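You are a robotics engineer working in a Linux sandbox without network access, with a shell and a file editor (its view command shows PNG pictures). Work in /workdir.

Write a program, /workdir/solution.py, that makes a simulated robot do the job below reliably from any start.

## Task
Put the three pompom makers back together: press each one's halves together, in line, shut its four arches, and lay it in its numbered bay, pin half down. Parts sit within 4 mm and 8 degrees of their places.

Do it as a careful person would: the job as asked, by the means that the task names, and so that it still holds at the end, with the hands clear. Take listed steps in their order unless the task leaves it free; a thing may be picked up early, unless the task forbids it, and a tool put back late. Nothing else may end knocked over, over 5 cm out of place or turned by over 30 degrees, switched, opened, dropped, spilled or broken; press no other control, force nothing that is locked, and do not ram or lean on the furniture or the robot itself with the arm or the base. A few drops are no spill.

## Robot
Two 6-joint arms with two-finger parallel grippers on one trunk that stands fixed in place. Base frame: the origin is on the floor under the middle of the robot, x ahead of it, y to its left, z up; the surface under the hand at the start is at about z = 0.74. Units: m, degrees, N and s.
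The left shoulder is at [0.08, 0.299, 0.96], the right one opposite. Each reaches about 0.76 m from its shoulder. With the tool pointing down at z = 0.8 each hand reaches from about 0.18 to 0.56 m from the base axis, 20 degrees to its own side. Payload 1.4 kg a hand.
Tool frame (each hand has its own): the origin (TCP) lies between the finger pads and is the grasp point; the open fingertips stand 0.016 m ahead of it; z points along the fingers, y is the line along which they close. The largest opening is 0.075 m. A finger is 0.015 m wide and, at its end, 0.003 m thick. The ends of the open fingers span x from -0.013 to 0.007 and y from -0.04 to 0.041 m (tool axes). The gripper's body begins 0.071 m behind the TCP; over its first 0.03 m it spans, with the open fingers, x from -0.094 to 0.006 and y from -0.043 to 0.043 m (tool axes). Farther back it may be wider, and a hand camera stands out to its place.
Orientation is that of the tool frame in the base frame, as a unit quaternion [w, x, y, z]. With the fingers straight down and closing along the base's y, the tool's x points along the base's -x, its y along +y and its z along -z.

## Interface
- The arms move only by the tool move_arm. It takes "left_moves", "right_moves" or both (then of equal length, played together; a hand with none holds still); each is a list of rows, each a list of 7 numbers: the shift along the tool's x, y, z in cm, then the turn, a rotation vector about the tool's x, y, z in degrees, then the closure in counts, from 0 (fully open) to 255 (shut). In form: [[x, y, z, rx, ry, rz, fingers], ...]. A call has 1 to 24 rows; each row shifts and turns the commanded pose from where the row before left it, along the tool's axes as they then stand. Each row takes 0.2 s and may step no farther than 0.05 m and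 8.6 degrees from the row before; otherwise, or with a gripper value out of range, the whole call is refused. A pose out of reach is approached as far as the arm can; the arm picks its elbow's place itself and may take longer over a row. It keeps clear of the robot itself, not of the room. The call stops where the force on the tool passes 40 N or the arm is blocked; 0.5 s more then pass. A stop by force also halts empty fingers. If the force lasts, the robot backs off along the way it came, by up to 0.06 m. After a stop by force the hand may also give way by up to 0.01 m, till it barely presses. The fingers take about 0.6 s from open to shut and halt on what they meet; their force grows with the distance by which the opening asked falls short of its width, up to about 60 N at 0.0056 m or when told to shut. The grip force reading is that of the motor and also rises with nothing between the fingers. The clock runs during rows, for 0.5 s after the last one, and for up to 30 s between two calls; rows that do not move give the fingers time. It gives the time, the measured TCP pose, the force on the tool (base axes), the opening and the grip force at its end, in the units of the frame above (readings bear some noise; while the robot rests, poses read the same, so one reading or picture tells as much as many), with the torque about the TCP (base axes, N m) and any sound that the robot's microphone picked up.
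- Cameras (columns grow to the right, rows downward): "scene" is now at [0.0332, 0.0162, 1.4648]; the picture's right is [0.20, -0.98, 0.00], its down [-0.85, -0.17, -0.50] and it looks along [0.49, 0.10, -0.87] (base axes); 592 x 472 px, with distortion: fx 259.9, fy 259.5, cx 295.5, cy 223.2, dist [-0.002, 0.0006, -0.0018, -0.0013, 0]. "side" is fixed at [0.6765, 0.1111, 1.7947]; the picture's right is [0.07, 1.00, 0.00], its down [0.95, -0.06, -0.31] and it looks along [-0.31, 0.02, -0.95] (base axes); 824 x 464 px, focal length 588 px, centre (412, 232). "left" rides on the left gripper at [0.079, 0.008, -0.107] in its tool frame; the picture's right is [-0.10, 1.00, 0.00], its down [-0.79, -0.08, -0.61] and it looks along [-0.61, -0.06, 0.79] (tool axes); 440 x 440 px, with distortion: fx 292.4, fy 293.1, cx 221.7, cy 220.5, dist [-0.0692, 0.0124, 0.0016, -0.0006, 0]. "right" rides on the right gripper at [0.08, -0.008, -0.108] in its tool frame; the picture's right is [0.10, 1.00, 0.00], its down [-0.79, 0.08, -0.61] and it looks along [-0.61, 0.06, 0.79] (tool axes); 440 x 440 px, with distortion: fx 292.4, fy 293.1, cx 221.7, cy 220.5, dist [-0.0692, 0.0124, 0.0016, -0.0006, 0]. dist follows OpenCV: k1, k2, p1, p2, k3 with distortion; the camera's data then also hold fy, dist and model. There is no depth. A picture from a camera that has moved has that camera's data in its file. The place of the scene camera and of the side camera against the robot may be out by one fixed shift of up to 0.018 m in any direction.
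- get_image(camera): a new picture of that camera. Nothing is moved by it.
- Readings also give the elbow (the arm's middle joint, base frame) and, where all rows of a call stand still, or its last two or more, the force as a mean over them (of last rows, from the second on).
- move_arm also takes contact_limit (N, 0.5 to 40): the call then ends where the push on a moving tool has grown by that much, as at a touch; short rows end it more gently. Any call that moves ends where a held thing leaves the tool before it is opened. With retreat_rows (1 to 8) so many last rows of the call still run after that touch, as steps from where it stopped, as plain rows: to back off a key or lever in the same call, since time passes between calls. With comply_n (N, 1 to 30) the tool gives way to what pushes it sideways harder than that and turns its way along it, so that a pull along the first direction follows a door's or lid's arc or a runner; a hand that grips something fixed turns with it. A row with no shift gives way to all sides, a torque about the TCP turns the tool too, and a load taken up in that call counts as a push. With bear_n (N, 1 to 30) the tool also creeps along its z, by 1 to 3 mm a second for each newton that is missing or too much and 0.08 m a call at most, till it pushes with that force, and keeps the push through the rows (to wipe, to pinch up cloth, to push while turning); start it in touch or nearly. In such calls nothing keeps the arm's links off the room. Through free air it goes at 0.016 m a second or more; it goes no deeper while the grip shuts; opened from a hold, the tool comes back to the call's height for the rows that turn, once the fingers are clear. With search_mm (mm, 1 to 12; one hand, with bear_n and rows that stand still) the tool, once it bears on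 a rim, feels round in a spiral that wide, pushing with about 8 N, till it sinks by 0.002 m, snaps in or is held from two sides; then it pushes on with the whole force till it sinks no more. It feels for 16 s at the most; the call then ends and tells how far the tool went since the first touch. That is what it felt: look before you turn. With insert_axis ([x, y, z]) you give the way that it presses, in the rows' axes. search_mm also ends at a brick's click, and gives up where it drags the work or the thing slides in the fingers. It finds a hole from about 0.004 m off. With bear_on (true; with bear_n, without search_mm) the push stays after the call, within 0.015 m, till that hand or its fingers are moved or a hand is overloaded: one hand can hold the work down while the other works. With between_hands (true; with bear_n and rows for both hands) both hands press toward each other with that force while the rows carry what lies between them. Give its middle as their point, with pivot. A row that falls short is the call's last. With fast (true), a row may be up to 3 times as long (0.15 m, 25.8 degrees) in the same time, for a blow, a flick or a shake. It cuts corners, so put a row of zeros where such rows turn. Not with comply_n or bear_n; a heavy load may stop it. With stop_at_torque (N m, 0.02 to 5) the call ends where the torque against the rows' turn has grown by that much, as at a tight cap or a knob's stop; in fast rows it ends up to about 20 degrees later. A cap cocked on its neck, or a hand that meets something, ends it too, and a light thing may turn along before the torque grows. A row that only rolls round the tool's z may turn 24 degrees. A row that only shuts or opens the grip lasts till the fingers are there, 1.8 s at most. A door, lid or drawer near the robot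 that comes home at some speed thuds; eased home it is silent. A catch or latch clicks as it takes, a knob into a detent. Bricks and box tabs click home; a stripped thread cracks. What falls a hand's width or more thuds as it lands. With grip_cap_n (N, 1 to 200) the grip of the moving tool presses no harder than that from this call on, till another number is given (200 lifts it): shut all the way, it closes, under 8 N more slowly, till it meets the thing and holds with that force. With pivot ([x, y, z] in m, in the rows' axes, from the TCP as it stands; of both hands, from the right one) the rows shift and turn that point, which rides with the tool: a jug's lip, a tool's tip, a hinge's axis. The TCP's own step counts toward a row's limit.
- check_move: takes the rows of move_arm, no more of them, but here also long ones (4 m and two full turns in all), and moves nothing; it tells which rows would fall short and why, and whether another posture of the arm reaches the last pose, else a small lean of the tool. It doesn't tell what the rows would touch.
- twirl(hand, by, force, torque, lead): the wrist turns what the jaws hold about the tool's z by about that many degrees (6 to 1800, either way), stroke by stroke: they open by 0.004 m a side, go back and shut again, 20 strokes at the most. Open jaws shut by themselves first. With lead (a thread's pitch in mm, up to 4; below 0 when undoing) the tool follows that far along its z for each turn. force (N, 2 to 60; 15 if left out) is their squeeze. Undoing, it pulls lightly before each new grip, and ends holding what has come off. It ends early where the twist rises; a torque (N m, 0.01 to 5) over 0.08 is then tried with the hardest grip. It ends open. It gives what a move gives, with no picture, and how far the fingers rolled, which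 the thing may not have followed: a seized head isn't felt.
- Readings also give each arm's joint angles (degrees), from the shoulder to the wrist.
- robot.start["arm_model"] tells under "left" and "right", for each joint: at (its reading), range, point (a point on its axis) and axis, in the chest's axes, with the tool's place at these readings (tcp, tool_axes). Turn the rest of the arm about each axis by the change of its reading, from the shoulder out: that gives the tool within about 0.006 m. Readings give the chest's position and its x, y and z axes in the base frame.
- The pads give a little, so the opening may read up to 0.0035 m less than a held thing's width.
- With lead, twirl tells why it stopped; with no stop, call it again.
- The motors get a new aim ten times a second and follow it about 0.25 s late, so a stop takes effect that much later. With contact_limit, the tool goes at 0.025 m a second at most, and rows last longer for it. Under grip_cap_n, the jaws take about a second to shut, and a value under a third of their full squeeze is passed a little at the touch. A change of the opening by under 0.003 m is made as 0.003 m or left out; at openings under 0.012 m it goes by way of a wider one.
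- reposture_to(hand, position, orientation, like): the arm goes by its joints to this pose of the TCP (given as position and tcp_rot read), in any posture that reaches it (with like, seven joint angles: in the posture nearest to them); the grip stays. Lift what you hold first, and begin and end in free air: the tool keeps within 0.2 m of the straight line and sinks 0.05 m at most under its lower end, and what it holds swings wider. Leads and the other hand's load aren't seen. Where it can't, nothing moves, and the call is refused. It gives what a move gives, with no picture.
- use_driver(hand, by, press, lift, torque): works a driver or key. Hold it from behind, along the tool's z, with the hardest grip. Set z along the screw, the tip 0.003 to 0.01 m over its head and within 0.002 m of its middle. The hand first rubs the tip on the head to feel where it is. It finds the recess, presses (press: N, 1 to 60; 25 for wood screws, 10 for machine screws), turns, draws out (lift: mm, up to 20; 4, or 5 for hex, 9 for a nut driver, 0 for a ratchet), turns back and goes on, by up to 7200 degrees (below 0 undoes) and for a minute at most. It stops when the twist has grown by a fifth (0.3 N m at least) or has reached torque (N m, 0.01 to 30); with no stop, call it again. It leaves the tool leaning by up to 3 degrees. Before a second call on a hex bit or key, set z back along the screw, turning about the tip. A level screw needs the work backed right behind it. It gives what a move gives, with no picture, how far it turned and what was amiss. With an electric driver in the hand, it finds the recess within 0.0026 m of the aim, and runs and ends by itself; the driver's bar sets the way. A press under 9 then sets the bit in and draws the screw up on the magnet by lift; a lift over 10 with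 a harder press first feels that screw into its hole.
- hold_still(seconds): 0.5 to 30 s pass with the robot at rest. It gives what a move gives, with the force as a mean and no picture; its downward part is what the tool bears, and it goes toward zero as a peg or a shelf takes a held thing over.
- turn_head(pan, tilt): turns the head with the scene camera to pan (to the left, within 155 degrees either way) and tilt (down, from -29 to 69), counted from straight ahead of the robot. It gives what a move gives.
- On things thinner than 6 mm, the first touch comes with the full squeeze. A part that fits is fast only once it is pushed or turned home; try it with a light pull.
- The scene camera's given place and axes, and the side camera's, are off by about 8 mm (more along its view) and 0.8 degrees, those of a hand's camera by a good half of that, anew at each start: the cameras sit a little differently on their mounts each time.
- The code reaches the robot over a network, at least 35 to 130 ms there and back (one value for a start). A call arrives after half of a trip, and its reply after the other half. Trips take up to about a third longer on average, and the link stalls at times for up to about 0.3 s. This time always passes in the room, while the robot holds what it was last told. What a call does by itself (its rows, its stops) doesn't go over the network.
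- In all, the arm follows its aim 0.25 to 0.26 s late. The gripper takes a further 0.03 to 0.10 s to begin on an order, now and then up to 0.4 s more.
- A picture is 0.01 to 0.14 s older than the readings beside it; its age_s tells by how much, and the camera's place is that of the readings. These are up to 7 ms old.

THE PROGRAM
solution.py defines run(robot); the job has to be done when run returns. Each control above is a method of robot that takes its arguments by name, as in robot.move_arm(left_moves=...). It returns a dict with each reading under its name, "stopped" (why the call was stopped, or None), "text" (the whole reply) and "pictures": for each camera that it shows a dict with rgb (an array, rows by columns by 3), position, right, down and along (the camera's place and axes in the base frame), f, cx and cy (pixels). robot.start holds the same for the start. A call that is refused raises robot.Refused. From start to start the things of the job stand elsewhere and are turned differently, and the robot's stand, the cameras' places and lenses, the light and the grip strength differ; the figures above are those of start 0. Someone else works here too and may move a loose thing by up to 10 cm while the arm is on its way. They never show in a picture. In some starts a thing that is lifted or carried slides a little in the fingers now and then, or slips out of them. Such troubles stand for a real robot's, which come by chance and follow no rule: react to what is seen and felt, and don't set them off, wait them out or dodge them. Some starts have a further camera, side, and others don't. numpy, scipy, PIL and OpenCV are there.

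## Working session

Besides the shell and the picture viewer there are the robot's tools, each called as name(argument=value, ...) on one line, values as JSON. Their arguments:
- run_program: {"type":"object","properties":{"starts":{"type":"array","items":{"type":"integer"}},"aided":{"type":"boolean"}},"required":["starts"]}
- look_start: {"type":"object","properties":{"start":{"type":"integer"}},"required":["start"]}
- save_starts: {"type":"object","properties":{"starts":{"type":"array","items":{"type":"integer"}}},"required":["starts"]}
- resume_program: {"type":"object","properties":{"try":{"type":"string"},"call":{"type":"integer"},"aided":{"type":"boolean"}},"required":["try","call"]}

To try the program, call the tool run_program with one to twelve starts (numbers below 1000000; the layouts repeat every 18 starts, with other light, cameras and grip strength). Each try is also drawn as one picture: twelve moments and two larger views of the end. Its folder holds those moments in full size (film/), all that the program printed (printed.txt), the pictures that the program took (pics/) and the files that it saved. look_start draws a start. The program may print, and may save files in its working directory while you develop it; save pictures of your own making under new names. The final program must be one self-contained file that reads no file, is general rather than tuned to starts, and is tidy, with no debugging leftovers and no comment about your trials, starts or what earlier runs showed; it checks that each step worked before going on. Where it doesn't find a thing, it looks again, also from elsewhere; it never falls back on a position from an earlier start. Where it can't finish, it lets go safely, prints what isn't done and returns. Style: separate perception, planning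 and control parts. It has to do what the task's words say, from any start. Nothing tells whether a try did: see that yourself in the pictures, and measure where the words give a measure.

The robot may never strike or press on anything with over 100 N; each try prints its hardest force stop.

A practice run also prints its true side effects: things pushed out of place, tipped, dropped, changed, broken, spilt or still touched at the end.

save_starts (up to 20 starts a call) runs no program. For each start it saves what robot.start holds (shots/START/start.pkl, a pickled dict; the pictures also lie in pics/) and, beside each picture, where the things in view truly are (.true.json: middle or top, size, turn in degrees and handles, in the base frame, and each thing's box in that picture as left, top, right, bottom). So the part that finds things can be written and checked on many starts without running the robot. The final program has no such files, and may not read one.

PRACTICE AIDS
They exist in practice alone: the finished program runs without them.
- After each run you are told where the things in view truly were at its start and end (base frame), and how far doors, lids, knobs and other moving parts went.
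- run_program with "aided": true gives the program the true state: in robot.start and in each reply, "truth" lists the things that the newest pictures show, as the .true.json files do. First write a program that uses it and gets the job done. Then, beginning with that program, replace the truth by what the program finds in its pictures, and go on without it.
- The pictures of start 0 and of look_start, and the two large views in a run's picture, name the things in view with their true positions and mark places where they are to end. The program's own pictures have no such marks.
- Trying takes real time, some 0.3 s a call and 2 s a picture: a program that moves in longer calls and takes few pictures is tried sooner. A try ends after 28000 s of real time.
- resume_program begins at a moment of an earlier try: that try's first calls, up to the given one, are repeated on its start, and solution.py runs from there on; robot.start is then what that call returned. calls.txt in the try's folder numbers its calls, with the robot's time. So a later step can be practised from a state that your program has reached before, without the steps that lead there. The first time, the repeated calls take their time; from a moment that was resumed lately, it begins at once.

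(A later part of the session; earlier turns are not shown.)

```bash
cd /workdir/runs/022_start0; cut -c1-260 log.txt | head -70
```

```text
#2 t=3  fingers l 0.95[10.3 3.8 -6.8 | -0.3 -0.2 -0.0]
#5 t=10  fingers r 0.95[-0.6 -1.5 1.7 | 0.0 0.1 -0.3]
#7 t=12  board (436.0,68.0,0.0 yaw 0.0 tilt 0.0) [0.436, 0.07, 0.744]
#9 t=18  holder True (0.9s) 0.89[-6.3 0.3 3.6 | -3.4 -0.2 -0.4] ('(523.2,69.6,-0.0 yaw -0.4 tilt 0.1)', 'err [-6.84  2.58 -0.01] -0 tt0') lm1 chi 0.2/0.0
#11 t=22  holder True (1.0s) 0.90[1.4 4.6 -1.7 | 0.6 -0.1 0.5] ; 0.90[4.6 4.1 -1.7 | 0.6 -0.1 5.1] ('(517.6,71.1,-0.2 yaw -0.2 tilt 0.1)', 'err [-12.4    4.15  -0.15] -0 tt0') lm2 chi 0.2/0.5
#16 t=34  holder True (2.0s) 0.58[21.5 -11.9 -22.5 | -4.5 -4.6 -1.6] ; 0.59[21.7 -11.9 -22.7 | -4.6 -4.6 -1.6] ; 0.59[21.6 -11.9 -22.6 | -4.5 -4.6 -1.6] ; 0.88[36.0 5.7 -27.0 | -0.6 6.2 -3.4] ('(533.2,71.8,-0.1 yaw 0.9 tilt 0.3)', 'err [ 3.2   4.79 -0.07] 1 tt
#18 t=40  holder True (1.1s) 0.90[-5.3 -2.5 -2.4 | -0.4 -0.0 -0.1] ; 0.90[-0.2 -0.8 -2.4 | -0.3 0.3 0.8] ('(530.4,70.1,0.9 yaw 0.4 tilt 0.1)', 'err [0.38 3.06 0.91] 0 tt0') lm4 chi 0.5/0.4
#20 t=44 SURVEY (6.2s) 12 fits [0.84, 0.92, 0.94, 0.86, 0.94, 0.8, 0.72, 0.9, 0.75, 0.89, 0.97, 0.88]
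#20 t=44     H (530.4,70.1,0.9 yaw 0.4 tilt 0.1) [] lm4 chi 0.6/0.4 err [0.38 3.06 0.91] 0 tt0
#20 t=44     p58 (445.4,347.0,17.1 yaw -1.1 tilt 0.7) [168. 170.] lm1 chi 1.1/0.0 err [-4.62  3.03  1.1 ] -0 tt0
#20 t=44     s58 (481.1,-169.1,-1.2 yaw 138.3 tilt 1.8) [169. 170.] lm1 chi 1.5/0.0 
#20 t=44     p48 (436.7,501.4,15.8 yaw 47.4 tilt 0.2) [168. 170.] lm1 chi 0.2/0.0 err [-4.33  3.43 -0.16] 0 tt0
#20 t=44     s48 (335.9,10.0,0.1 yaw 97.3 tilt 0.2) [170. 168.] lm1 chi 0.3/0.0 err [3.91 2.01 0.1 ] 0 tt0
#20 t=44     p38 (388.1,205.4,15.1 yaw 8.4 tilt 0.7) [171. 168.] lm1 chi 0.6/0.0 err [ 2.13  2.36 -0.9 ] 0 tt0
#20 t=44     s38 (349.8,-233.4,0.3 yaw 97.8 tilt 0.8) [166. 171.] lm1 chi 0.7/0.0 err [ 3.76 -1.43  0.35] -0 tt0
#20 t=44 BENCH 38 (1.7s) 3.3 (373.5,43.0,16.0 yaw -70.0 tilt 0.0) ((48, 'socket'),)
#20 t=44 BENCH 48 (1.0s) 3.3 (373.5,68.0,16.0 yaw -85.0 tilt 0.0) ()
#20 t=44 BENCH 58 (1.1s) 4.1 (336.0,18.0,16.0 yaw -85.0 tilt 0.0) ((48, 'socket'),)
#20 t=44 ROUTE s48 (0.0s) right cost 0.1 pitch 0 head -15 True (335.9,10.0,0.1 yaw 97.3 tilt 0.2) -> (436.0,-262.0,0.0 yaw 120.0 tilt 0.0)
#23 t=63  locate r s48 (1.1s) 0.87[-0.5 -0.8 0.4 | 1.3 -1.6 0.5] -> (333.8,7.5,0.4 yaw 97.4 tilt 1.1) [170. 167.] lm2 chi 1.4/0.5 err [ 1.78 -0.48  0.43] 0 tt0
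#25 t=64  locate r s48 (1.5s) 0.81[1.1 2.3 -0.9 | 0.2 1.3 0.2] ; 0.81[1.2 2.3 -0.9 | 0.2 1.2 0.1] ; 0.81[1.1 2.3 -0.9 | 0.2 1.3 0.2] -> (334.2,8.7,-0.3 yaw 97.5 tilt 0.5) [170. 168.] lm3 chi 0.8/0.7 err [ 2.17  0.74 -0.26] 1 tt0
#33 t=75  shut r gap 33.8
#35 t=76  load r s48 (1.7s) 0.72[0.8 -0.2 1.0 | -0.2 0.5 -0.1] ; 0.72[0.8 -0.2 1.0 | -0.2 0.5 -0.1] gap 33.8 err [ 4.06 -0.8  -0.48] 0 tt1
#37 t=81  load r s48 (2.0s) 0.77[0.1 -0.2 0.3 | -0.0 -0.1 0.1] ; 0.77[0.1 -0.2 0.3 | -0.1 -0.1 0.1] gap 33.8 err [ 3.11 -3.14 -0.72] -0 tt1
#44 t=90  locate r s48 (1.4s) 0.85[0.7 0.3 1.3 | -0.3 0.4 -0.1] ; 0.85[0.7 0.3 1.3 | -0.3 0.4 -0.1] ; 0.85[0.7 0.3 1.3 | -0.3 0.4 -0.1] -> (438.4,-261.4,0.1 yaw 119.9 tilt 0.2) [170. 167.] lm1 chi 0.3/0.0 err [ 4.05 -2.75  0.11] -0 tt0
#44 t=90 ROUTE p38 (0.1s) left cost 0.2 pitch 0 head -80 True (388.1,205.4,15.1 yaw 8.4 tilt 0.7) -> (373.5,43.0,16.0 yaw -70.0 tilt 0.0)
#48 t=104  locate l p38 (1.1s) 0.95[-1.7 -0.8 3.0 | -0.6 0.1 -0.9] -> (388.0,204.0,16.6 yaw 7.5 tilt 0.1) [172. 168.] lm2 chi 0.4/0.3 err [1.97 0.99 0.56] -1 tt0
#50 t=106  locate l p38 (0.8s) 0.93[0.1 1.0 -0.7 | -0.5 0.1 0.2] -> (387.9,205.0,16.0 yaw 7.8 tilt 0.3) [172. 168.] lm3 chi 0.5/0.5 err [ 1.86  1.96 -0.  ] -0 tt0
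#54 t=112  shut l gap 7.9
#56 t=113  load l p38 (0.9s) 0.92[-0.1 -0.2 -0.2 | 0.1 -0.1 0.1] gap 7.9 err [1.9  1.81 1.48] -0 tt0
#58 t=117  load l p38 (1.5s) 0.92[-0.2 0.0 -0.2 | 0.0 -0.2 0.3] gap 7.9 err [ 3.16 -1.84  0.79] 0 tt0
#65 t=126  locate l p38 (0.9s) 0.95[1.1 0.8 1.7 | 0.2 0.4 0.1] -> (375.6,43.0,17.0 yaw -69.8 tilt 0.1) [172. 168.] lm1 chi 0.9/0.0 err [ 4.62 -1.96  1.  ] 0 tt0
#65 t=126 ROUTE s38 (0.0s) right cost 0.0 pitch 0 head -0 True (349.8,-233.4,0.3 yaw 97.8 tilt 0.8) -> (375.6,43.0,17.0 yaw 110.2 tilt 0.0)
#70 t=142  locate r s38 (1.0s) 0.88[1.0 1.4 -0.4 | 1.0 -0.5 0.5] -> (348.8,-232.6,-0.0 yaw 98.1 tilt 0.3) [166. 171.] lm2 chi 0.4/0.4 err [ 2.8  -0.56 -0.  ] 0 tt0
#72 t=144  locate r s38 (1.8s) 0.85[0.3 -1.3 -0.0 | -0.0 0.9 -0.4] ; 0.85[0.3 -1.3 -0.0 | -0.0 0.9 -0.4] ; 0.85[0.3 -1.3 -0.0 | -0.0 0.9 -0.4] -> (349.2,-234.0,0.1 yaw 97.7 tilt 0.6) [166. 171.] lm3 chi 0.9/0.5 err [ 3.23 -1.98  0.09] -0 tt0
#77 t=152  shut r gap 26.6
#79 t=154  load r s38 (1.6s) 0.79[1.4 -0.0 -0.0 | 0.0 -2.4 0.2] ; 0.79[1.4 -0.0 -0.0 | -0.0 -2.3 0.2] gap 26.6 err [ 2.39 -2.25 -0.48] -0 tt4
#80 t=158 JOINED 38 FAILED (25.8s) [ -3.67 -70.    26.    -3.  ]
#80 t=158 !!! Looking again, because a place is out of reach.
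#93 t=185  holder True (1.1s) 0.89[0.4 -4.4 0.2 | -0.2 -0.1 -0.5] ; 0.89[-5.6 3.8 1.5 | -0.2 0.1 -0.1] ('(530.0,67.5,0.8 yaw 0.1 tilt 0.1)', 'err [0.04 0.49 0.8 ] 0 tt0') lm5 chi 0.5/0.8
#95 t=190  holder True (0.9s) 0.90[0.9 3.0 -1.7 | 0.4 -0.2 0.4] ; 0.90[3.0 4.5 -1.0 | 0.3 -0.2 5.4] ('(530.2,69.9,-0.5 yaw 0.4 tilt 0.3)', 'err [ 0.24  2.87 -0.49] 0 tt0') lm6 chi 0.6/0.8
#100 t=202  holder True (0.9s) 0.90[-0.1 -0.8 -1.2 | -0.2 0.6 -0.0] ; 0.90[-5.9 -0.9 -1.7 | 0.0 0.4 0.3] ('(530.7,69.0,-0.7 yaw 0.3 tilt 0.2)', 'err [ 0.7   2.04 -0.66] 0 tt0') lm7 chi 0.6/0.4
#102 t=206  holder True (0.9s) 0.89[1.0 -1.6 1.9 | 0.1 -0.2 -0.3] ; 0.89[-8.3 -2.5 1.3 | 0.1 0.0 0.0] ('(531.1,68.1,0.8 yaw 0.2 tilt 0.0)', 'err [1.06 1.14 0.85] 0 tt0') lm8 chi 0.4/0.9
#104 t=210 SURVEY (1.6s) 6 fits [0.94, 0.94, 0.94, 0.93, 0.9, 0.97]
#104 t=210     H (531.1,68.1,0.8 yaw 0.2 tilt 0.0) [] lm8 chi 0.5/1.2 err [1.06 1.14 0.85] 0 tt0
#104 t=210     p58 (446.9,345.6,16.6 yaw -0.9 tilt 0.4) [168. 170.] lm2 chi 0.7/0.4 err [-3.07  1.6   0.64] 0 tt0
#104 t=210     s58 (480.9,-169.9,-1.6 yaw 138.5 tilt 1.2) [169. 170.] lm2 chi 1.4/0.2 err [ 3.95  0.1  -1.57] 1 tt0
#104 t=210     p48 (438.5,499.0,15.3 yaw 47.3 tilt 0.4) [168. 169.] lm2 chi 0.4/0.4 err [-2.45  1.01 -0.7 ] 0 tt0
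#104 t=210     s48 (437.3,-260.9,-1.8 yaw 119.4 tilt 0.3) [170. 168.] lm2 chi 0.6/0.4 err [ 2.94 -2.24 -1.75] -1 tt0
#104 t=210     p38 (373.3,43.0,15.0 yaw 109.9 tilt 0.5) [168. 172.] lm1 chi 0.6/0.0 err [ 2.31 -2.04 -0.98] -0 tt0
#104 t=210     s38 (347.2,-232.4,0.2 yaw 97.3 tilt 0.8) [166. 171.] lm1 chi 0.8/0.0 err [ 0.23 -1.03  0.2 ] -1 tt0
#104 t=210 BENCH 38 (0.7s) 0.3 (373.3,43.0,15.0 yaw -70.1 tilt 0.0) ()
#104 t=210 BENCH 48 (1.0s) 3.3 (361.0,68.0,16.0 yaw -70.0 tilt 0.0) ((38, 'pin'),)
#104 t=210 BENCH 58 (1.3s) 3.8 (348.5,118.0,16.0 yaw -70.0 tilt 0.0) ((38, 'pin'),)
#104 t=210 ROUTE s38 (0.0s) right cost 0.0 pitch 0 head -0 True (347.2,-232.4,0.2 yaw 97.3 tilt 0.8) -> (373.3,43.0,15.0 yaw 109.9 tilt 0.0)
#107 t=223  locate r s38 (0.9s) 0.88[0.1 -0.0 -0.3 | 0.7 0.3 0.6] -> (347.6,-232.3,-0.1 yaw 97.8 tilt 0.5) [166. 170.] lm2 chi 0.5/0.1 err [ 0.59 -1.   -0.12] -0 tt0
#109 t=225  locate r s38 (1.3s) 0.85[0.2 -0.4 -0.2 | 0.5 0.4 -0.3] ; 0.85[0.2 -0.4 -0.2 | 0.4 0.5 -0.3] ; 0.85[0.2 -0.4 -0.2 | 0.4 0.4 -0.3] -> (347.9,-232.9,-0.2 yaw 97.6 tilt 0.8) [165. 170.] lm3 chi 1.1/0.3 err [ 0.89 -1.55 -0.16] -0 tt0
#113 t=232  shut r gap 26.6
#115 t=233  load r s38 (1.5s) 0.80[-1.4 -0.2 0.4 | -0.7 2.0 -0.0] ; 0.80[-1.3 -0.2 0.4 | -0.6 1.9 -0.0] gap 26.6 err [ 0.34 -1.79 -0.42] -0 tt1
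#116 t=237 JOINED 38 FAILED (21.3s) [ -4.   -70.33  22.    -3.  ]
#116 t=237 !!! Looking again, because a place is out of reach.
#129 t=265  holder True (1.6s) 0.91[0.2 -2.3 -0.8 | -0.2 -0.2 -0.3] ; 0.91[-2.7 1.8 0.0 | -0.2 -0.2 -0.1] ('(530.4,66.9,-0.0 yaw 0.1 tilt 0.2)', 'err [ 0.45 -0.07 -0.05] 0 tt0') lm9 chi 0.4/0.9
#131 t=270  holder True (1.5s) 0.91[-0.6 1.5 -0.6 | 0.3 -0.1 0.4] ; 0.91[1.9 2.5 -0.7 | 0.2 -0.2 0.4] ('(529.7,68.3,-0.4 yaw 0.5 tilt 0.2)', 'err [-0.27  1.32 -0.42] 0 tt0') lm10 chi 0.5/0.5
#136 t=282  holder True (1.8s) 0.89[1.1 0.8 -0.1 | -0.1 0.2 0.0] ; 0.89[-7.2 -0.9 -0.5 | 0.1 0.0 0.5] ('(530.8,68.7,-0.5 yaw 0.4 tilt 0.1)', 'err [ 0.76  1.72 -0.47] 0 tt0') lm11 chi 0.3/0.5
#138 t=287  holder True (1.7s) 0.89[0.0 -2.2 0.7 | -0.1 -0.0 -0.4] ; 0.89[-5.2 -1.4 0.3 | -0.0 -0.0 0.0] ('(530.5,67.0,0.2 yaw 0.1 tilt 0.0)', 'err [0.5  0.04 0.25] 0 tt0') lm12 chi 0.2/1.1
#140 t=292 SURVEY (3.2s) 6 fits [0.94, 0.94, 0.95, 0.93, 0.9, 0.97]
#140 t=292     H (530.5,67.0,0.2 yaw 0.1 tilt 0.0) [] lm12 chi 0.1/1.1 err [0.5  0.04 0.25] 0 tt0
#140 t=292     p58 (446.3,343.7,16.9 yaw -1.1 tilt 0.4) [168. 170.] lm3 chi 0.7/0.1 err [-3.71 -0.27  0.85] -0 tt0
#140 t=292     s58 (476.7,-170.8,-0.3 yaw 137.7 tilt 0.2) [169. 170.] lm3 chi 0.3/0.7 err [-0.3  -0.85 -0.34] -0 tt0
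#140 t=292     p48 (437.5,497.4,16.7 yaw 47.2 tilt 1.0) [169. 170.] lm3 chi 1.0/0.1 err [-3.53 -0.61  0.68] 0 tt0
```

```bash
cd /workdir/runs/022_start12; cut -c1-260 log.txt | head -130
```

```text
#2 t=5  fingers l 0.91[-0.2 -1.8 6.1 | -0.9 0.1 -0.0]
#4 t=9  fingers r 0.90[-0.5 -7.3 -2.3 | -0.2 -0.2 0.1]
#6 t=11  board (548.0,42.0,0.0 yaw 0.0 tilt 0.0) [0.536, 0.02, 0.744]
#9 t=18  holder True (0.9s) 0.89[-24.4 -0.2 11.2 | -3.5 -1.2 -2.2] ('(624.3,33.5,-0.0 yaw 2.7 tilt 0.1)', 'err [-5.66 16.51 -0.02] 3 tt0') lm1 chi 0.1/0.0
#11 t=22  holder True (1.8s) 0.85[1.8 5.6 -9.1 | 1.1 0.9 0.3] ; 0.85[1.8 5.5 -9.1 | 1.1 0.9 0.3] ; 0.85[1.8 5.6 -9.1 | 1.1 0.9 0.3] ; 0.85[8.1 1.1 -9.1 | 1.1 0.9 3.0] ; 0.85[8.1 1.1 -9.1 | 1.1 0.9 3.0] ; 0.85[8.1 1.1 -9.1 | 1.1 0.9 3.0] ('(615.6,25.3,-0.5 yaw 
#16 t=34  holder True (1.1s) 0.87[3.5 -4.3 -12.7 | 1.1 2.5 -1.2] ; 0.87[17.0 -1.0 -13.2 | 1.4 2.8 5.0] ('(624.8,24.4,-0.1 yaw 1.1 tilt 0.2)', 'err [-5.17  7.44 -0.06] 1 tt0') lm3 chi 0.3/0.1
#18 t=38  holder True (1.0s) 0.89[-1.0 -3.4 0.5 | 0.1 -0.4 -0.3] ; 0.89[-6.1 -3.0 0.4 | 0.1 -0.3 0.9] ('(620.9,19.7,0.6 yaw 0.5 tilt 0.2)', 'err [-9.13  2.7   0.56] 1 tt0') lm4 chi 0.4/0.6
#20 t=42 SURVEY (6.4s) 12 fits [0.92, 0.81, 0.86, 0.93, 0.8, 0.86, 0.93, 0.78, 0.96, 0.75, 0.61, 0.82]
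#20 t=42     H (620.9,19.7,0.6 yaw 0.5 tilt 0.2) [] lm4 chi 0.4/0.7 err [-9.13  2.7   0.56] 1 tt0
#20 t=42     p58 (469.2,274.5,17.3 yaw 60.6 tilt 1.1) [170. 168.] lm1 chi 1.5/0.1 err [-11.47   1.51   1.27] 1 tt0
#20 t=42     s58 (603.5,-241.7,-0.0 yaw 18.7 tilt 1.1) [171. 170.] lm1 chi 0.8/0.0 
#20 t=42     p48 (547.1,475.5,15.7 yaw 35.4 tilt 9.6) [170. 169.] lm1 chi 12.9/0.1 err [-11.55   2.83   1.71] 0 tt10
#20 t=42     s48 (458.1,-342.4,-0.3 yaw 1.7 tilt 0.2) [170. 168.] lm1 chi 0.4/0.0 err [-5.9   0.59 -0.35] 1 tt0
#20 t=42     p38 (456.0,93.0,18.0 yaw 60.5 tilt 0.5) [167. 172.] lm1 chi 1.0/0.0 err [-9.05  0.98  2.04] 1 tt0
#20 t=42     s38 (482.8,-414.1,-1.0 yaw 22.9 tilt 2.2) [164. 171.] -- err [-3.18  0.86 -1.02] 1 tt0
#20 t=42 BENCH 38 (1.7s) 1.9 (448.0,-8.0,16.0 yaw -70.0 tilt 0.0) ()
#20 t=42 BENCH 48 (0.6s) 2.1 (448.0,-133.0,16.0 yaw -70.0 tilt 0.0) ()
#20 t=42 BENCH 58 (1.7s) 3.6 (435.5,-133.0,16.0 yaw -70.0 tilt 0.0) ()
#20 t=42 ROUTE p38 (0.1s) left cost 0.1 pitch 0 head -60 True (456.0,93.0,18.0 yaw 60.5 tilt 0.5) -> (448.0,-8.0,16.0 yaw 110.0 tilt 0.0)
#23 t=60  locate l p38 (0.8s) 0.95[0.4 -2.9 2.6 | 0.1 -0.1 -0.2] -> (458.3,90.9,16.5 yaw 59.8 tilt 0.3) [168. 172.] lm2 chi 0.7/0.5 err [-6.65 -1.11  0.52] -0 tt0
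#25 t=62  locate l p38 (1.2s) 0.94[1.4 -0.4 -0.3 | -0.2 -0.6 -0.0] -> (458.6,90.9,16.0 yaw 59.9 tilt 0.4) [167. 172.] lm3 chi 0.8/0.4 err [-6.39 -1.11  0.04] -0 tt0
#31 t=70  shut l gap 8.0
#33 t=72  load l p38 (1.1s) 0.88[-0.5 -0.0 -0.2 | -0.2 -0.2 -0.1] gap 8.0 err [-6.61 -0.86  2.24] -0 tt1
#35 t=75  load l p38 (1.4s) 0.88[-0.0 0.1 0.0 | -0.2 0.3 0.0] gap 8.0 err [-6.85 -2.74  0.46] -0 tt1
#42 t=84  locate l p38 (0.9s) 0.93[0.8 1.4 1.9 | -0.1 -0.9 0.6] -> (448.0,-6.8,16.8 yaw 110.5 tilt 0.6) [167. 172.] lm1 chi 1.4/0.0 err [-5.68 -1.17  0.84] 0 tt0
#42 t=84 ROUTE s38 (0.0s) right cost 0.2 pitch 0 head -0 True (482.8,-414.1,-1.0 yaw 22.9 tilt 2.2) -> (448.0,-6.8,16.8 yaw 110.5 tilt 0.0)
#46 t=97  locate r s38 (2.3s) 0.79[-3.5 -1.8 4.0 | -2.6 0.2 -0.7] ; 0.50[-4.4 -14.5 39.3 | -12.9 2.9 -11.5] ; 0.48[-4.1 -14.7 41.5 | -12.2 0.5 -12.1] -> (479.4,-415.9,3.0 yaw 22.2 tilt 0.5) [166. 174.] -- err [-6.63 -0.91  2.95] 0 tt0
#48 t=100  locate r s38 (1.9s) 0.77[1.1 -1.8 -0.5 | -0.8 -0.3 0.1] ; 0.70[3.3 -6.7 -1.1 | 3.4 1.1 -8.0] ; 0.68[3.0 -6.7 -5.3 | 2.1 4.9 -8.0] -> (480.5,-417.7,2.4 yaw 22.3 tilt 1.3) [166. 174.] -- err [-5.54 -2.75  2.43] 0 tt0
#56 t=110  shut r gap 26.8
#58 t=112  load r s38 FAILED (1.8s) 0.60[2.8 4.0 -3.5 | 1.2 -1.7 0.2] ; 0.54[0.0 3.4 -0.5 | 3.0 1.1 0.4] gap 26.8 err [-5.78 -5.35  3.38] 0 tt2
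#58 t=112 JOINED 38 FAILED (23.5s) [  30.33 -406.33   17.    -88.  ]
#58 t=112 !!! Looking again, because the 38 mm socket half is not in the fingers as it should be.
#71 t=136  holder True (1.1s) 0.89[4.0 -1.8 -0.4 | -0.4 0.1 -0.2] ; 0.89[-7.1 -0.1 0.2 | -0.2 0.1 0.3] ('(624.6,18.2,-0.0 yaw 0.4 tilt 0.2)', 'err [-5.41  1.24 -0.02] 0 tt0') lm5 chi 0.3/0.3
#73 t=140  holder True (1.3s) 0.87[1.5 1.4 -0.7 | 0.2 0.0 0.2] ; 0.87[-1.9 3.6 -0.7 | 0.0 0.1 0.5] ('(624.9,18.5,-0.4 yaw 0.3 tilt 0.0)', 'err [-5.08  1.52 -0.41] 0 tt0') lm6 chi 0.2/0.5
#78 t=152  holder True (1.1s) 0.88[-0.7 0.2 -0.7 | 0.1 0.4 0.2] ; 0.88[-7.8 -1.3 -1.1 | 0.0 0.4 0.5] ('(624.8,18.2,-0.3 yaw 0.4 tilt 0.2)', 'err [-5.23  1.18 -0.26] 0 tt0') lm7 chi 0.4/0.4
#80 t=156  holder True (1.2s) 0.89[-0.8 -1.5 0.3 | 0.1 -0.3 -0.3] ; 0.89[-6.0 -3.3 -0.0 | 0.1 -0.2 0.1] ('(623.2,16.1,0.0 yaw -0.1 tilt 0.1)', 'err [-6.78 -0.86  0.03] -0 tt0') lm8 chi 0.3/0.5
#82 t=160 SURVEY (4.8s) 16 fits [0.92, 0.92, 0.86, 0.89, 0.96, 0.82, 0.96, 0.75, 0.61, 0.82, 0.45, 0.42, 0.47, 0.43, 0.74, 0.76]
#82 t=160     H (623.2,16.1,0.0 yaw -0.1 tilt 0.1) [] lm8 chi 0.3/0.6 err [-6.78 -0.86  0.03] -0 tt0
#82 t=160     p58 (473.5,272.7,17.4 yaw 60.1 tilt 1.2) [170. 168.] lm2 chi 1.5/0.3 err [-7.18 -0.27  1.44] 0 tt0
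#82 t=160     s58 (603.0,-244.2,0.1 yaw 18.4 tilt 1.3) [170. 169.] lm2 chi 1.1/0.3 err [-7.95 -0.56  0.08] -1 tt0
#82 t=160     p48 (550.7,473.7,17.8 yaw 34.4 tilt 10.5) [171. 169.] lm2 chi 12.5/0.3 err [-7.98  1.04  3.79] -1 tt10
#82 t=160     s48 (457.2,-343.7,-1.3 yaw 1.3 tilt 0.4) [170. 168.] lm2 chi 0.7/0.2 err [-6.85 -0.67 -1.27] 0 tt0
#82 t=160     p38 (446.2,-7.9,16.9 yaw 110.0 tilt 0.5) [168. 172.] lm2 chi 0.7/0.2 err [-7.46 -2.22  0.94] -0 tt0
#82 t=160     s38 (482.2,-413.9,-2.7 yaw 23.0 tilt 2.6) [165. 170.] -- err [-5.8  -1.89 -2.68] 1 tt0
#82 t=160 BENCH 38 (0.8s) 0.4 (446.2,-7.9,16.9 yaw -70.0 tilt 0.0) ()
#82 t=160 BENCH 48 (1.5s) 3.3 (410.5,-158.0,16.0 yaw -40.0 tilt 0.0) ()
#82 t=160 BENCH 58 (2.3s) 4.8 (435.5,-33.0,16.0 yaw -70.0 tilt 0.0) ((38, 'pin'),)
#82 t=160 ROUTE s38 (0.0s) right cost 0.2 pitch 0 head -0 True (482.2,-413.9,-2.7 yaw 23.0 tilt 2.6) -> (446.2,-7.9,16.9 yaw 110.0 tilt 0.0)
#85 t=177  locate r s38 (2.0s) 0.77[-1.8 -0.6 6.1 | -3.4 0.8 -1.5] ; 0.47[-2.4 -12.5 39.8 | -7.2 5.1 -11.3] ; 0.46[-2.0 -13.7 39.1 | -7.9 5.4 -13.7] -> (480.4,-414.5,3.4 yaw 21.6 tilt 1.0) [166. 174.] -- err [-7.61 -2.46  3.42] -0 tt0
#87 t=180  locate r s38 (1.9s) 0.76[1.0 1.0 -0.7 | 0.3 0.1 0.4] ; 0.69[3.2 -4.2 -2.7 | 3.3 2.5 -8.0] ; 0.68[2.9 -4.5 -4.5 | 3.1 5.1 -8.7] -> (481.4,-413.5,2.7 yaw 22.1 tilt 0.6) [166. 174.] -- err [-6.62 -1.48  2.68] 0 tt0
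#92 t=188  shut r gap 26.8
#94 t=189  load r s38 FAILED (1.7s) 0.59[1.4 0.6 -2.5 | 0.9 -0.7 -0.7] ; 0.59[1.4 0.6 -2.5 | 0.9 -0.7 -0.6] gap 26.8 err [-6.44 -2.56  3.8 ] 0 tt1
#94 t=189 JOINED 38 FAILED (21.9s) [  31.33 -404.67   16.    -88.  ]
#94 t=189 !!! Looking again, because the 38 mm socket half is not in the fingers as it should be.
#107 t=214  holder True (0.9s) 0.88[0.1 -1.1 -0.5 | -0.4 0.0 -0.2] ; 0.88[-4.6 1.1 -0.5 | -0.3 -0.1 -0.2] ('(623.5,15.7,-0.4 yaw -0.2 tilt 0.2)', 'err [-6.53 -1.3  -0.37] -0 tt0') lm9 chi 0.5/0.8
#109 t=217  holder True (1.0s) 0.88[1.0 0.1 -2.3 | 0.2 -0.3 0.2] ; 0.88[0.5 -0.2 -2.7 | 0.0 -0.4 0.0] ('(624.7,15.6,-2.0 yaw 0.1 tilt 0.3)', 'err [-5.32 -1.41 -1.98] 0 tt0') lm10 chi 1.2/0.3
#114 t=228  holder True (0.9s) 0.88[-1.2 1.3 1.6 | -0.1 0.6 0.2] ; 0.88[-8.5 0.9 -0.4 | -0.1 0.3 0.2] ('(623.5,16.6,-0.1 yaw 0.2 tilt 0.2)', 'err [-6.49 -0.39 -0.14] 0 tt0') lm11 chi 0.5/0.4
#116 t=233  holder True (1.0s) 0.89[0.1 -0.0 -0.1 | 0.3 -0.4 -0.2] ; 0.89[-6.4 -3.4 -0.2 | 0.2 -0.2 -0.0] ('(623.6,16.5,-0.3 yaw -0.0 tilt 0.2)', 'err [-6.37 -0.52 -0.25] -0 tt0') lm12 chi 0.5/0.1
#118 t=236 SURVEY (1.7s) 6 fits [0.92, 0.93, 0.87, 0.94, 0.96, 0.85]
#118 t=236     H (623.6,16.5,-0.3 yaw -0.0 tilt 0.2) [] lm12 chi 0.5/0.1 err [-6.37 -0.52 -0.25] -0 tt0
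#118 t=236     p58 (473.7,273.9,17.4 yaw 59.5 tilt 0.1) [170. 168.] lm3 chi 0.8/0.6 err [-7.    0.87  1.36] -0 tt0
#118 t=236     s58 (603.5,-244.4,-0.0 yaw 18.3 tilt 0.7) [170. 169.] lm3 chi 0.5/0.0 err [-7.49 -0.76 -0.  ] -1 tt0
#118 t=236     p48 (550.7,472.1,15.2 yaw 35.0 tilt 10.3) [170. 169.] lm3 chi 14.3/1.0 err [-8.02 -0.61  1.2 ] -0 tt10
#118 t=236     s48 (457.4,-343.8,-1.2 yaw 1.2 tilt 0.7) [170. 168.] lm3 chi 0.7/0.1 err [-6.64 -0.77 -1.18] 0 tt0
#118 t=236     p38 (447.2,-7.2,15.4 yaw 109.9 tilt 1.0) [167. 172.] lm3 chi 1.1/0.1 err [-6.46 -1.58 -0.61] -0 tt0
#118 t=236     s38 (481.7,-412.1,-0.8 yaw 21.7 tilt 1.5) [166. 171.] -- err [-7.28 -0.74 -0.82] -0 tt0
#118 t=236 BENCH 38 (0.7s) 0.8 (447.2,-7.2,15.4 yaw -70.1 tilt 0.0) ()
#118 t=236 BENCH 48 (1.1s) 3.5 (410.5,-158.0,16.0 yaw -40.0 tilt 0.0) ()
#118 t=236 BENCH 58 (2.1s) 5.0 (435.5,-33.0,16.0 yaw -55.0 tilt 0.0) ((38, 'pin'),)
#118 t=236 ROUTE s38 (0.0s) right cost 0.3 pitch 0 head 15 True (481.7,-412.1,-0.8 yaw 21.7 tilt 1.5) -> (447.2,-7.2,15.4 yaw -70.1 tilt 0.0)
#121 t=249  locate r s38 (3.2s) 0.73[0.0 -1.8 3.1 | -3.3 -0.3 0.4] ; 0.42[-1.3 -16.5 54.6 | -1.2 0.2 -6.2] ; 0.40[-5.5 -20.4 64.2 | -7.9 1.4 -6.9] -> (481.8,-413.9,2.2 yaw 22.1 tilt 2.1) [165. 172.] -- err [-7.24 -2.56  2.24] 0 tt0
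#123 t=253  locate r s38 (3.3s) 0.74[2.9 1.5 3.1 | 2.0 0.8 -0.8] ; 0.43[3.6 -5.6 11.1 | 3.8 10.1 -6.9] ; 0.45[1.5 -10.5 18.8 | -7.5 5.1 -5.3] -> (484.6,-412.4,5.3 yaw 21.3 tilt 0.1) [166. 174.] -- err [-4.38 -1.11  5.34] -1 tt0
#128 t=262  shut r gap 26.6
#130 t=264  load r s38 (3.0s) 0.66[-1.0 -0.1 -4.4 | 4.0 -2.0 -1.1] ; 0.67[-1.1 -0.1 -4.6 | 3.8 -1.3 -1.3] gap 26.6 err [-6.3  -1.    1.56] -2 tt1
#133 t=271  locate r p38 (2.3s) 0.90[-0.2 4.0 2.6 | 0.4 -0.6 0.0] 0.84[-1.0 0.7 1.2 | 2.1 2.6 1.3] -> (448.0,-2.9,16.6 yaw -69.9 tilt 0.3) [172. 167.] lm1 chi 0.8/0.0 err [-5.64  2.78  0.6 ] 0 tt0
#135 t=274  over (2.9s) 0.88[-0.8 -1.5 -1.6 | -0.1 0.1 -0.0] 0.82[0.1 -0.0 0.1 | -0.1 -0.1 0.1] [0.79, 0.75] rel [2.0 2.6 19.8 | 0.6 -0.7 -0.1] true [ 1.67  2.   21.    0.  ]
#141 t=281  over (3.0s) 0.82[-0.3 -0.1 -0.6 | -0.1 -0.0 -0.0] 0.85[-0.0 -0.1 0.0 | -0.0 0.1 0.1] [0.82, 0.85] rel [-2.9 -1.3 11.2 | -0.1 0.4 -0.1] true [-3.33 -1.33 12.    0.  ]
#147 t=286  over (2.7s) 0.86[0.8 -1.0 -1.3 | -0.2 -0.1 -0.2] 0.84[0.1 -0.0 -0.0 | 0.1 -0.2 0.1] [0.85, 0.83] rel [0.5 0.2 13.2 | 0.2 -0.6 0.0] true [ 0.   -0.33 14.    0.  ]
#148 t=291  lowered (26.0s) (448.9,-4.3,16.7 yaw -70.2 tilt 0.7) (447.7,-5.5,16.6 yaw -70.2 tilt 0.0) [-6.5, -4.3, 3.5] ''
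#149 t=292    heard  snap
#149 t=292  bear r 24 (2.4s) [-2.9, -1.5, 22.4] (447.9,-6.2,11.4 yaw -70.2 tilt 0.6) ' snap'
#151 t=295  lies True (1.6s) 0.78[0.6 -6.2 -1.5 | 0.6 0.1 0.2] [0.33 0.   1.   0.  ]
#153 t=297  locate r p38 FAILED (4.6s) 0.62[-2.8 -2.1 -3.5 | 0.2 0.0 1.7] 0.85[0.3 0.2 0.0 | 0.7 -1.3 0.3] ; 0.89[-22.2 -5.4 -2.0 | 2.2 -1.4 -0.7] 0.85[0.3 0.2 0.1 | 0.7 -1.3 0.3] -> (447.7,-5.5,16.6 yaw -70.2 tilt 0.0) [172. 167.] -- err [ 22.74  45.52 -21.4 
#153 t=297 JOINED 38 FAILED (76.1s) [0. 0. 1. 0.]
#153 t=297 !!! Looking again, because the 38 mm pin half is not where it was.
#166 t=328  holder True (1.6s) 0.86[0.4 0.3 -0.5 | -0.2 0.1 -0.1] ; 0.86[-0.0 2.8 -0.8 | -0.1 -0.1 4.9] ('(624.1,17.0,-0.6 yaw -0.1 tilt 0.1)', 'err [-5.87 -0.01 -0.64] -0 tt0') lm13 chi 0.4/0.8
#168 t=332  holder True (1.5s) 0.87[1.5 1.6 1.2 | 0.1 -0.2 0.4] ; 0.87[-2.3 2.6 0.5 | -0.0 -0.3 0.3] ('(625.0,18.5,0.3 yaw 0.3 tilt 0.2)', 'err [-4.95  1.5   0.34] 0 tt0') lm14 chi 0.5/1.0
#173 t=343  holder True (2.2s) 0.88[-1.6 -0.5 -0.4 | -0.3 0.3 -0.1] ; 0.81[-3.0 2.7 4.0 | 0.7 -5.6 1.0] ; 0.88[-6.5 2.0 -0.0 | -0.3 0.1 0.2] ('(623.4,17.8,0.0 yaw 0.2 tilt 0.3)', 'err [-6.57  0.77  0.04] 0 tt0') lm15 chi 0.5/0.4
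#175 t=348  holder True (1.4s) 0.89[0.2 -0.1 -0.4 | 0.4 -0.0 -0.0] ; 0.89[1.6 -2.4 -0.3 | 0.1 0.1 5.1] ('(623.7,17.4,-0.2 yaw 0.1 tilt 0.1)', 'err [-6.25  0.39 -0.23] 0 tt0') lm16 chi 0.3/0.2
#177 t=352 SURVEY (10.9s) 24 fits [0.92, 0.93, 0.89, 0.94, 0.36, 0.79, 0.59, 0.79, 0.31, 0.32, 0.31, 0.4, 0.59, 0.52, 0.36, 0.35, 0.64, 0.57, 0.76, 0.73, 0.56, 0.44, 0.29, 0.33]
#177 t=352     H (623.7,17.4,-0.2 yaw 0.1 tilt 0.1) [] lm16 chi 0.3/0.3 err [-6.25  0.39 -0.23] 0 tt0
#177 t=352     p58 (473.7,273.4,17.9 yaw 60.1 tilt 0.8) [170. 168.] lm4 chi 1.4/0.4 err [-7.    0.42  1.92] 0 tt0
#177 t=352     s58 (604.0,-244.7,-0.3 yaw 18.5 tilt 0.4) [170. 169.] lm4 chi 0.4/0.3 err [-6.96 -1.05 -0.29] -0 tt0
#177 t=352     p48 (551.1,473.6,15.0 yaw 35.0 tilt 10.3) [170. 168.] lm4 chi 14.8/0.6 err [-7.54  0.91  0.98] 0 tt10
#177 t=352     s48 (459.3,-345.0,-2.0 yaw 1.4 tilt 0.7) [170. 168.] lm4 chi 0.9/0.3 err [-4.74 -2.01 -2.01] 0 tt0
#177 t=352     p38 (713.1,-49.1,9.7 yaw -85.9 tilt 2.9) [145.  83.] lm1 chi 0.7/0.0 err [224.06 361.86  -6.32] 72 tt0
#177 t=352     s38 (482.0,-411.7,16.4 yaw 22.0 tilt 0.7) [143. 171.] -- err [-6.99 -0.74 -0.58] 0 tt0
#177 t=352 BENCH 38 (1.4s) 2.0 (448.0,-33.0,16.0 yaw -70.0 tilt 0.0) ()
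#177 t=352 BENCH 48 (1.1s) 2.1 (448.0,-133.0,16.0 yaw -70.0 tilt 0.0) ()
#177 t=352 BENCH 58 (3.1s) 3.5 (435.5,-8.0,16.0 yaw -55.0 tilt 0.0) ()
#177 t=352 !!! Looking again, because no way was found to carry the 38 mm pin half.
#184 t=385  holder True (2.0s) 0.82[6.1 -0.5 2.7 | 0.5 -6.3 0.7] ; 0.88[0.6 -0.9 -0.2 | -0.5 -0.1 -0.1] ; 0.88[-5.6 0.5 -0.4 | -0.3 -0.1 -0.0] ('(624.4,16.7,-0.4 yaw -0.0 tilt 0.3)', 'err [-5.58 -0.27 -0.42] -0 tt0') lm17 chi 0.6/0.7
#186 t=390  holder True (1.9s) 0.88[0.2 1.2 0.1 | 0.3 -0.1 0.2] ; 0.88[-1.4 1.9 -0.3 | 0.0 -0.2 0.2] ('(624.4,17.8,-0.3 yaw 0.2 tilt 0.2)', 'err [-5.6   0.85 -0.27] 0 tt0') lm18 chi 0.4/0.3
#191 t=401  holder True (1.4s) 0.88[-1.0 0.5 -0.3 | -0.0 0.3 -0.1] ; 0.88[-6.6 -1.7 -0.5 | -0.0 0.2 0.0] ('(623.7,18.3,-0.3 yaw 0.1 tilt 0.1)', 'err [-6.31  1.35 -0.27] 0 tt0') lm19 chi 0.3/0.6
#193 t=406  holder True (1.6s) 0.88[0.9 -1.0 -0.3 | 0.0 -0.3 -0.0] ; 0.88[0.5 -2.7 -0.6 | -0.0 -0.2 5.1] ('(624.4,17.5,-0.5 yaw 0.1 tilt 0.2)', 'err [-5.61  0.46 -0.47] 0 tt0') lm20 chi 0.4/0.4
#195 t=410 SURVEY (7.6s) 16 fits [0.95, 0.92, 0.85, 0.95, 0.75, 0.76, 0.74, 0.75, 0.33, 0.43, 0.3, 0.35, 0.47, 0.39, 0.5, 0.39]
#195 t=410     H (624.4,17.5,-0.5 yaw 0.1 tilt 0.2) [] lm20 chi 0.4/0.5 err [-5.61  0.46 -0.47] 0 tt0
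#195 t=410     p58 (473.2,273.6,18.0 yaw 60.0 tilt 0.9) [170. 167.] lm5 chi 1.4/0.2 err [-7.42  0.59  1.97] 0 tt0
#195 t=410     s58 (606.7,-245.4,-1.6 yaw 18.9 tilt 0.8) [170. 169.] lm5 chi 0.8/0.7 err [-4.26 -1.75 -1.6 ] -0 tt0
#195 t=410     p48 (550.6,474.6,15.1 yaw 34.8 tilt 9.6) [170. 168.] lm5 chi 13.3/1.8 err [-8.1   1.93  1.15] -0 tt10
#195 t=410     s48 (458.3,-344.0,-1.2 yaw 1.0 tilt 2.5) [171. 168.] lm5 chi 1.4/0.3 err [-5.69 -1.04 -1.24] 0 tt0
#195 t=410     p38 (716.6,-46.2,6.3 yaw -84.7 tilt 2.9) [144.  84.] lm2 chi 0.8/0.5 err [227.64 364.84  -9.68] 73 tt0
#195 t=410     s38 (482.8,-411.8,15.7 yaw 21.6 tilt 2.4) [139. 171.] -- err [-6.22 -0.79 -1.29] -0 tt0
#195 t=410 BENCH 38 (3.0s) 2.3 (460.5,-83.0,16.0 yaw -70.0 tilt 0.0) ()
#195 t=410 BENCH 48 (1.6s) 2.2 (448.0,-108.0,16.0 yaw -55.0 tilt 0.0) ()
#195 t=410 BENCH 58 (3.2s) 3.5 (435.5,-8.0,16.0 yaw -55.0 tilt 0.0) ()
#195 t=410 ROUTE p48 (0.1s) left cost 1.2 pitch 28 head -0 True (550.6,474.6,15.1 yaw 34.8 tilt 9.6) -> (448.0,-108.0,16.0 yaw -55.0 tilt 0.0)
#198 t=431  locate l p48 (0.9s) 0.86[2.5 0.7 -2.0 | -0.6 -0.6 0.3] -> (553.2,476.0,13.8 yaw 35.1 tilt 9.9) [170. 169.] lm6 chi 18.4/1.9 err [-5.47  3.28 -0.21] 0 tt10
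#200 t=432  locate l p48 (2.3s) 0.84[0.0 -0.4 -0.0 | -0.1 0.2 -0.1] ; 0.84[0.0 -0.4 -0.0 | -0.1 0.2 -0.1] ; 0.84[0.0 -0.4 -0.0 | -0.1 0.2 -0.1] -> (553.3,476.1,14.3 yaw 35.0 tilt 9.8) [170. 169.] lm7 chi 18.2/1.7 err [-5.33  3.44  0.27] -0 tt10
#205 t=443  shut l gap 7.8
#207 t=444  load l p48 (2.5s) 0.83[-0.5 -0.6 0.2 | -0.4 0.3 0.6] ; 0.83[-0.5 -0.6 0.2 | -0.4 0.3 0.6] gap 7.8 err [-5.73  1.41  2.88] -1 tt11
#210 t=454  load l p48 (2.0s) 0.76[0.0 -0.1 -0.1 | -0.0 0.3 0.1] ; 0.76[0.0 -0.1 -0.1 | -0.0 0.3 0.1] gap 7.8 err [-4.25 -1.73 -0.79] 0 tt0
#217 t=463  locate l p48 (1.1s) 0.88[2.3 1.4 2.5 | -0.2 0.3 0.1] -> (452.3,-106.7,16.2 yaw -54.8 tilt 0.2) [168. 170.] lm1 chi 0.5/0.2 err [-2.03  1.    0.16] 0 tt0
#217 t=463 ROUTE s48 (0.0s) right cost 0.2 pitch 0 head -0 True (458.3,-344.0,-1.2 yaw 1.0 tilt 2.5) -> (452.3,-106.7,16.2 yaw -54.8 tilt 0.0)
#221 t=474  locate r s48 (1.8s) 0.85[-0.2 0.8 1.0 | 0.6 0.3 0.4] ; 0.85[-0.2 0.8 1.0 | 0.6 0.3 0.4] ; 0.85[-0.2 0.8 1.0 | 0.6 0.3 0.4] -> (458.0,-343.1,-0.2 yaw 1.4 tilt 1.7) [170. 168.] lm6 chi 1.7/0.4 err [-5.97 -0.15 -0.23] 0 tt0
#223 t=476  locate r s48 (2.1s) 0.84[1.4 -1.9 -0.8 | 0.9 -0.1 -0.3] ; 0.84[1.4 -1.9 -0.8 | 0.9 -0.1 -0.3] ; 0.84[1.4 -1.9 -0.8 | 0.9 -0.1 -0.3] -> (457.9,-344.6,-0.6 yaw 1.0 tilt 0.8) [170. 168.] lm7 chi 1.1/1.1 err [-6.12 -1.61 -0.62] 0 tt0
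#228 t=485  shut r gap 34.0
#230 t=487  load r s48 (2.0s) 0.79[0.7 0.8 0.2 | 0.2 -0.3 0.1] ; 0.79[0.7 0.8 0.2 | 0.2 -0.3 0.1] gap 34.0 err [-6.59  0.35  0.27] 0 tt1
#233 t=492  locate r p48 (1.8s) 0.90[-4.2 1.7 0.4 | -0.1 -0.2 -0.1] 0.78[0.0 0.1 0.1 | 0.7 -0.2 0.2] -> (449.2,-105.0,16.3 yaw -54.8 tilt 0.2) [168. 168.] lm2 chi 0.6/0.4 err [-5.15  2.66  0.32] 0 tt0
#235 t=495  over (2.6s) 0.82[-0.2 -0.7 -0.8 | -0.1 -0.1 0.0] 0.74[0.0 0.1 -0.0 | 0.3 -0.0 0.2] [0.82, 0.74] rel [-3.5 -0.1 14.6 | 0.1 0.6 -0.1] true [-4.   -0.33 16.    0.  ]
```

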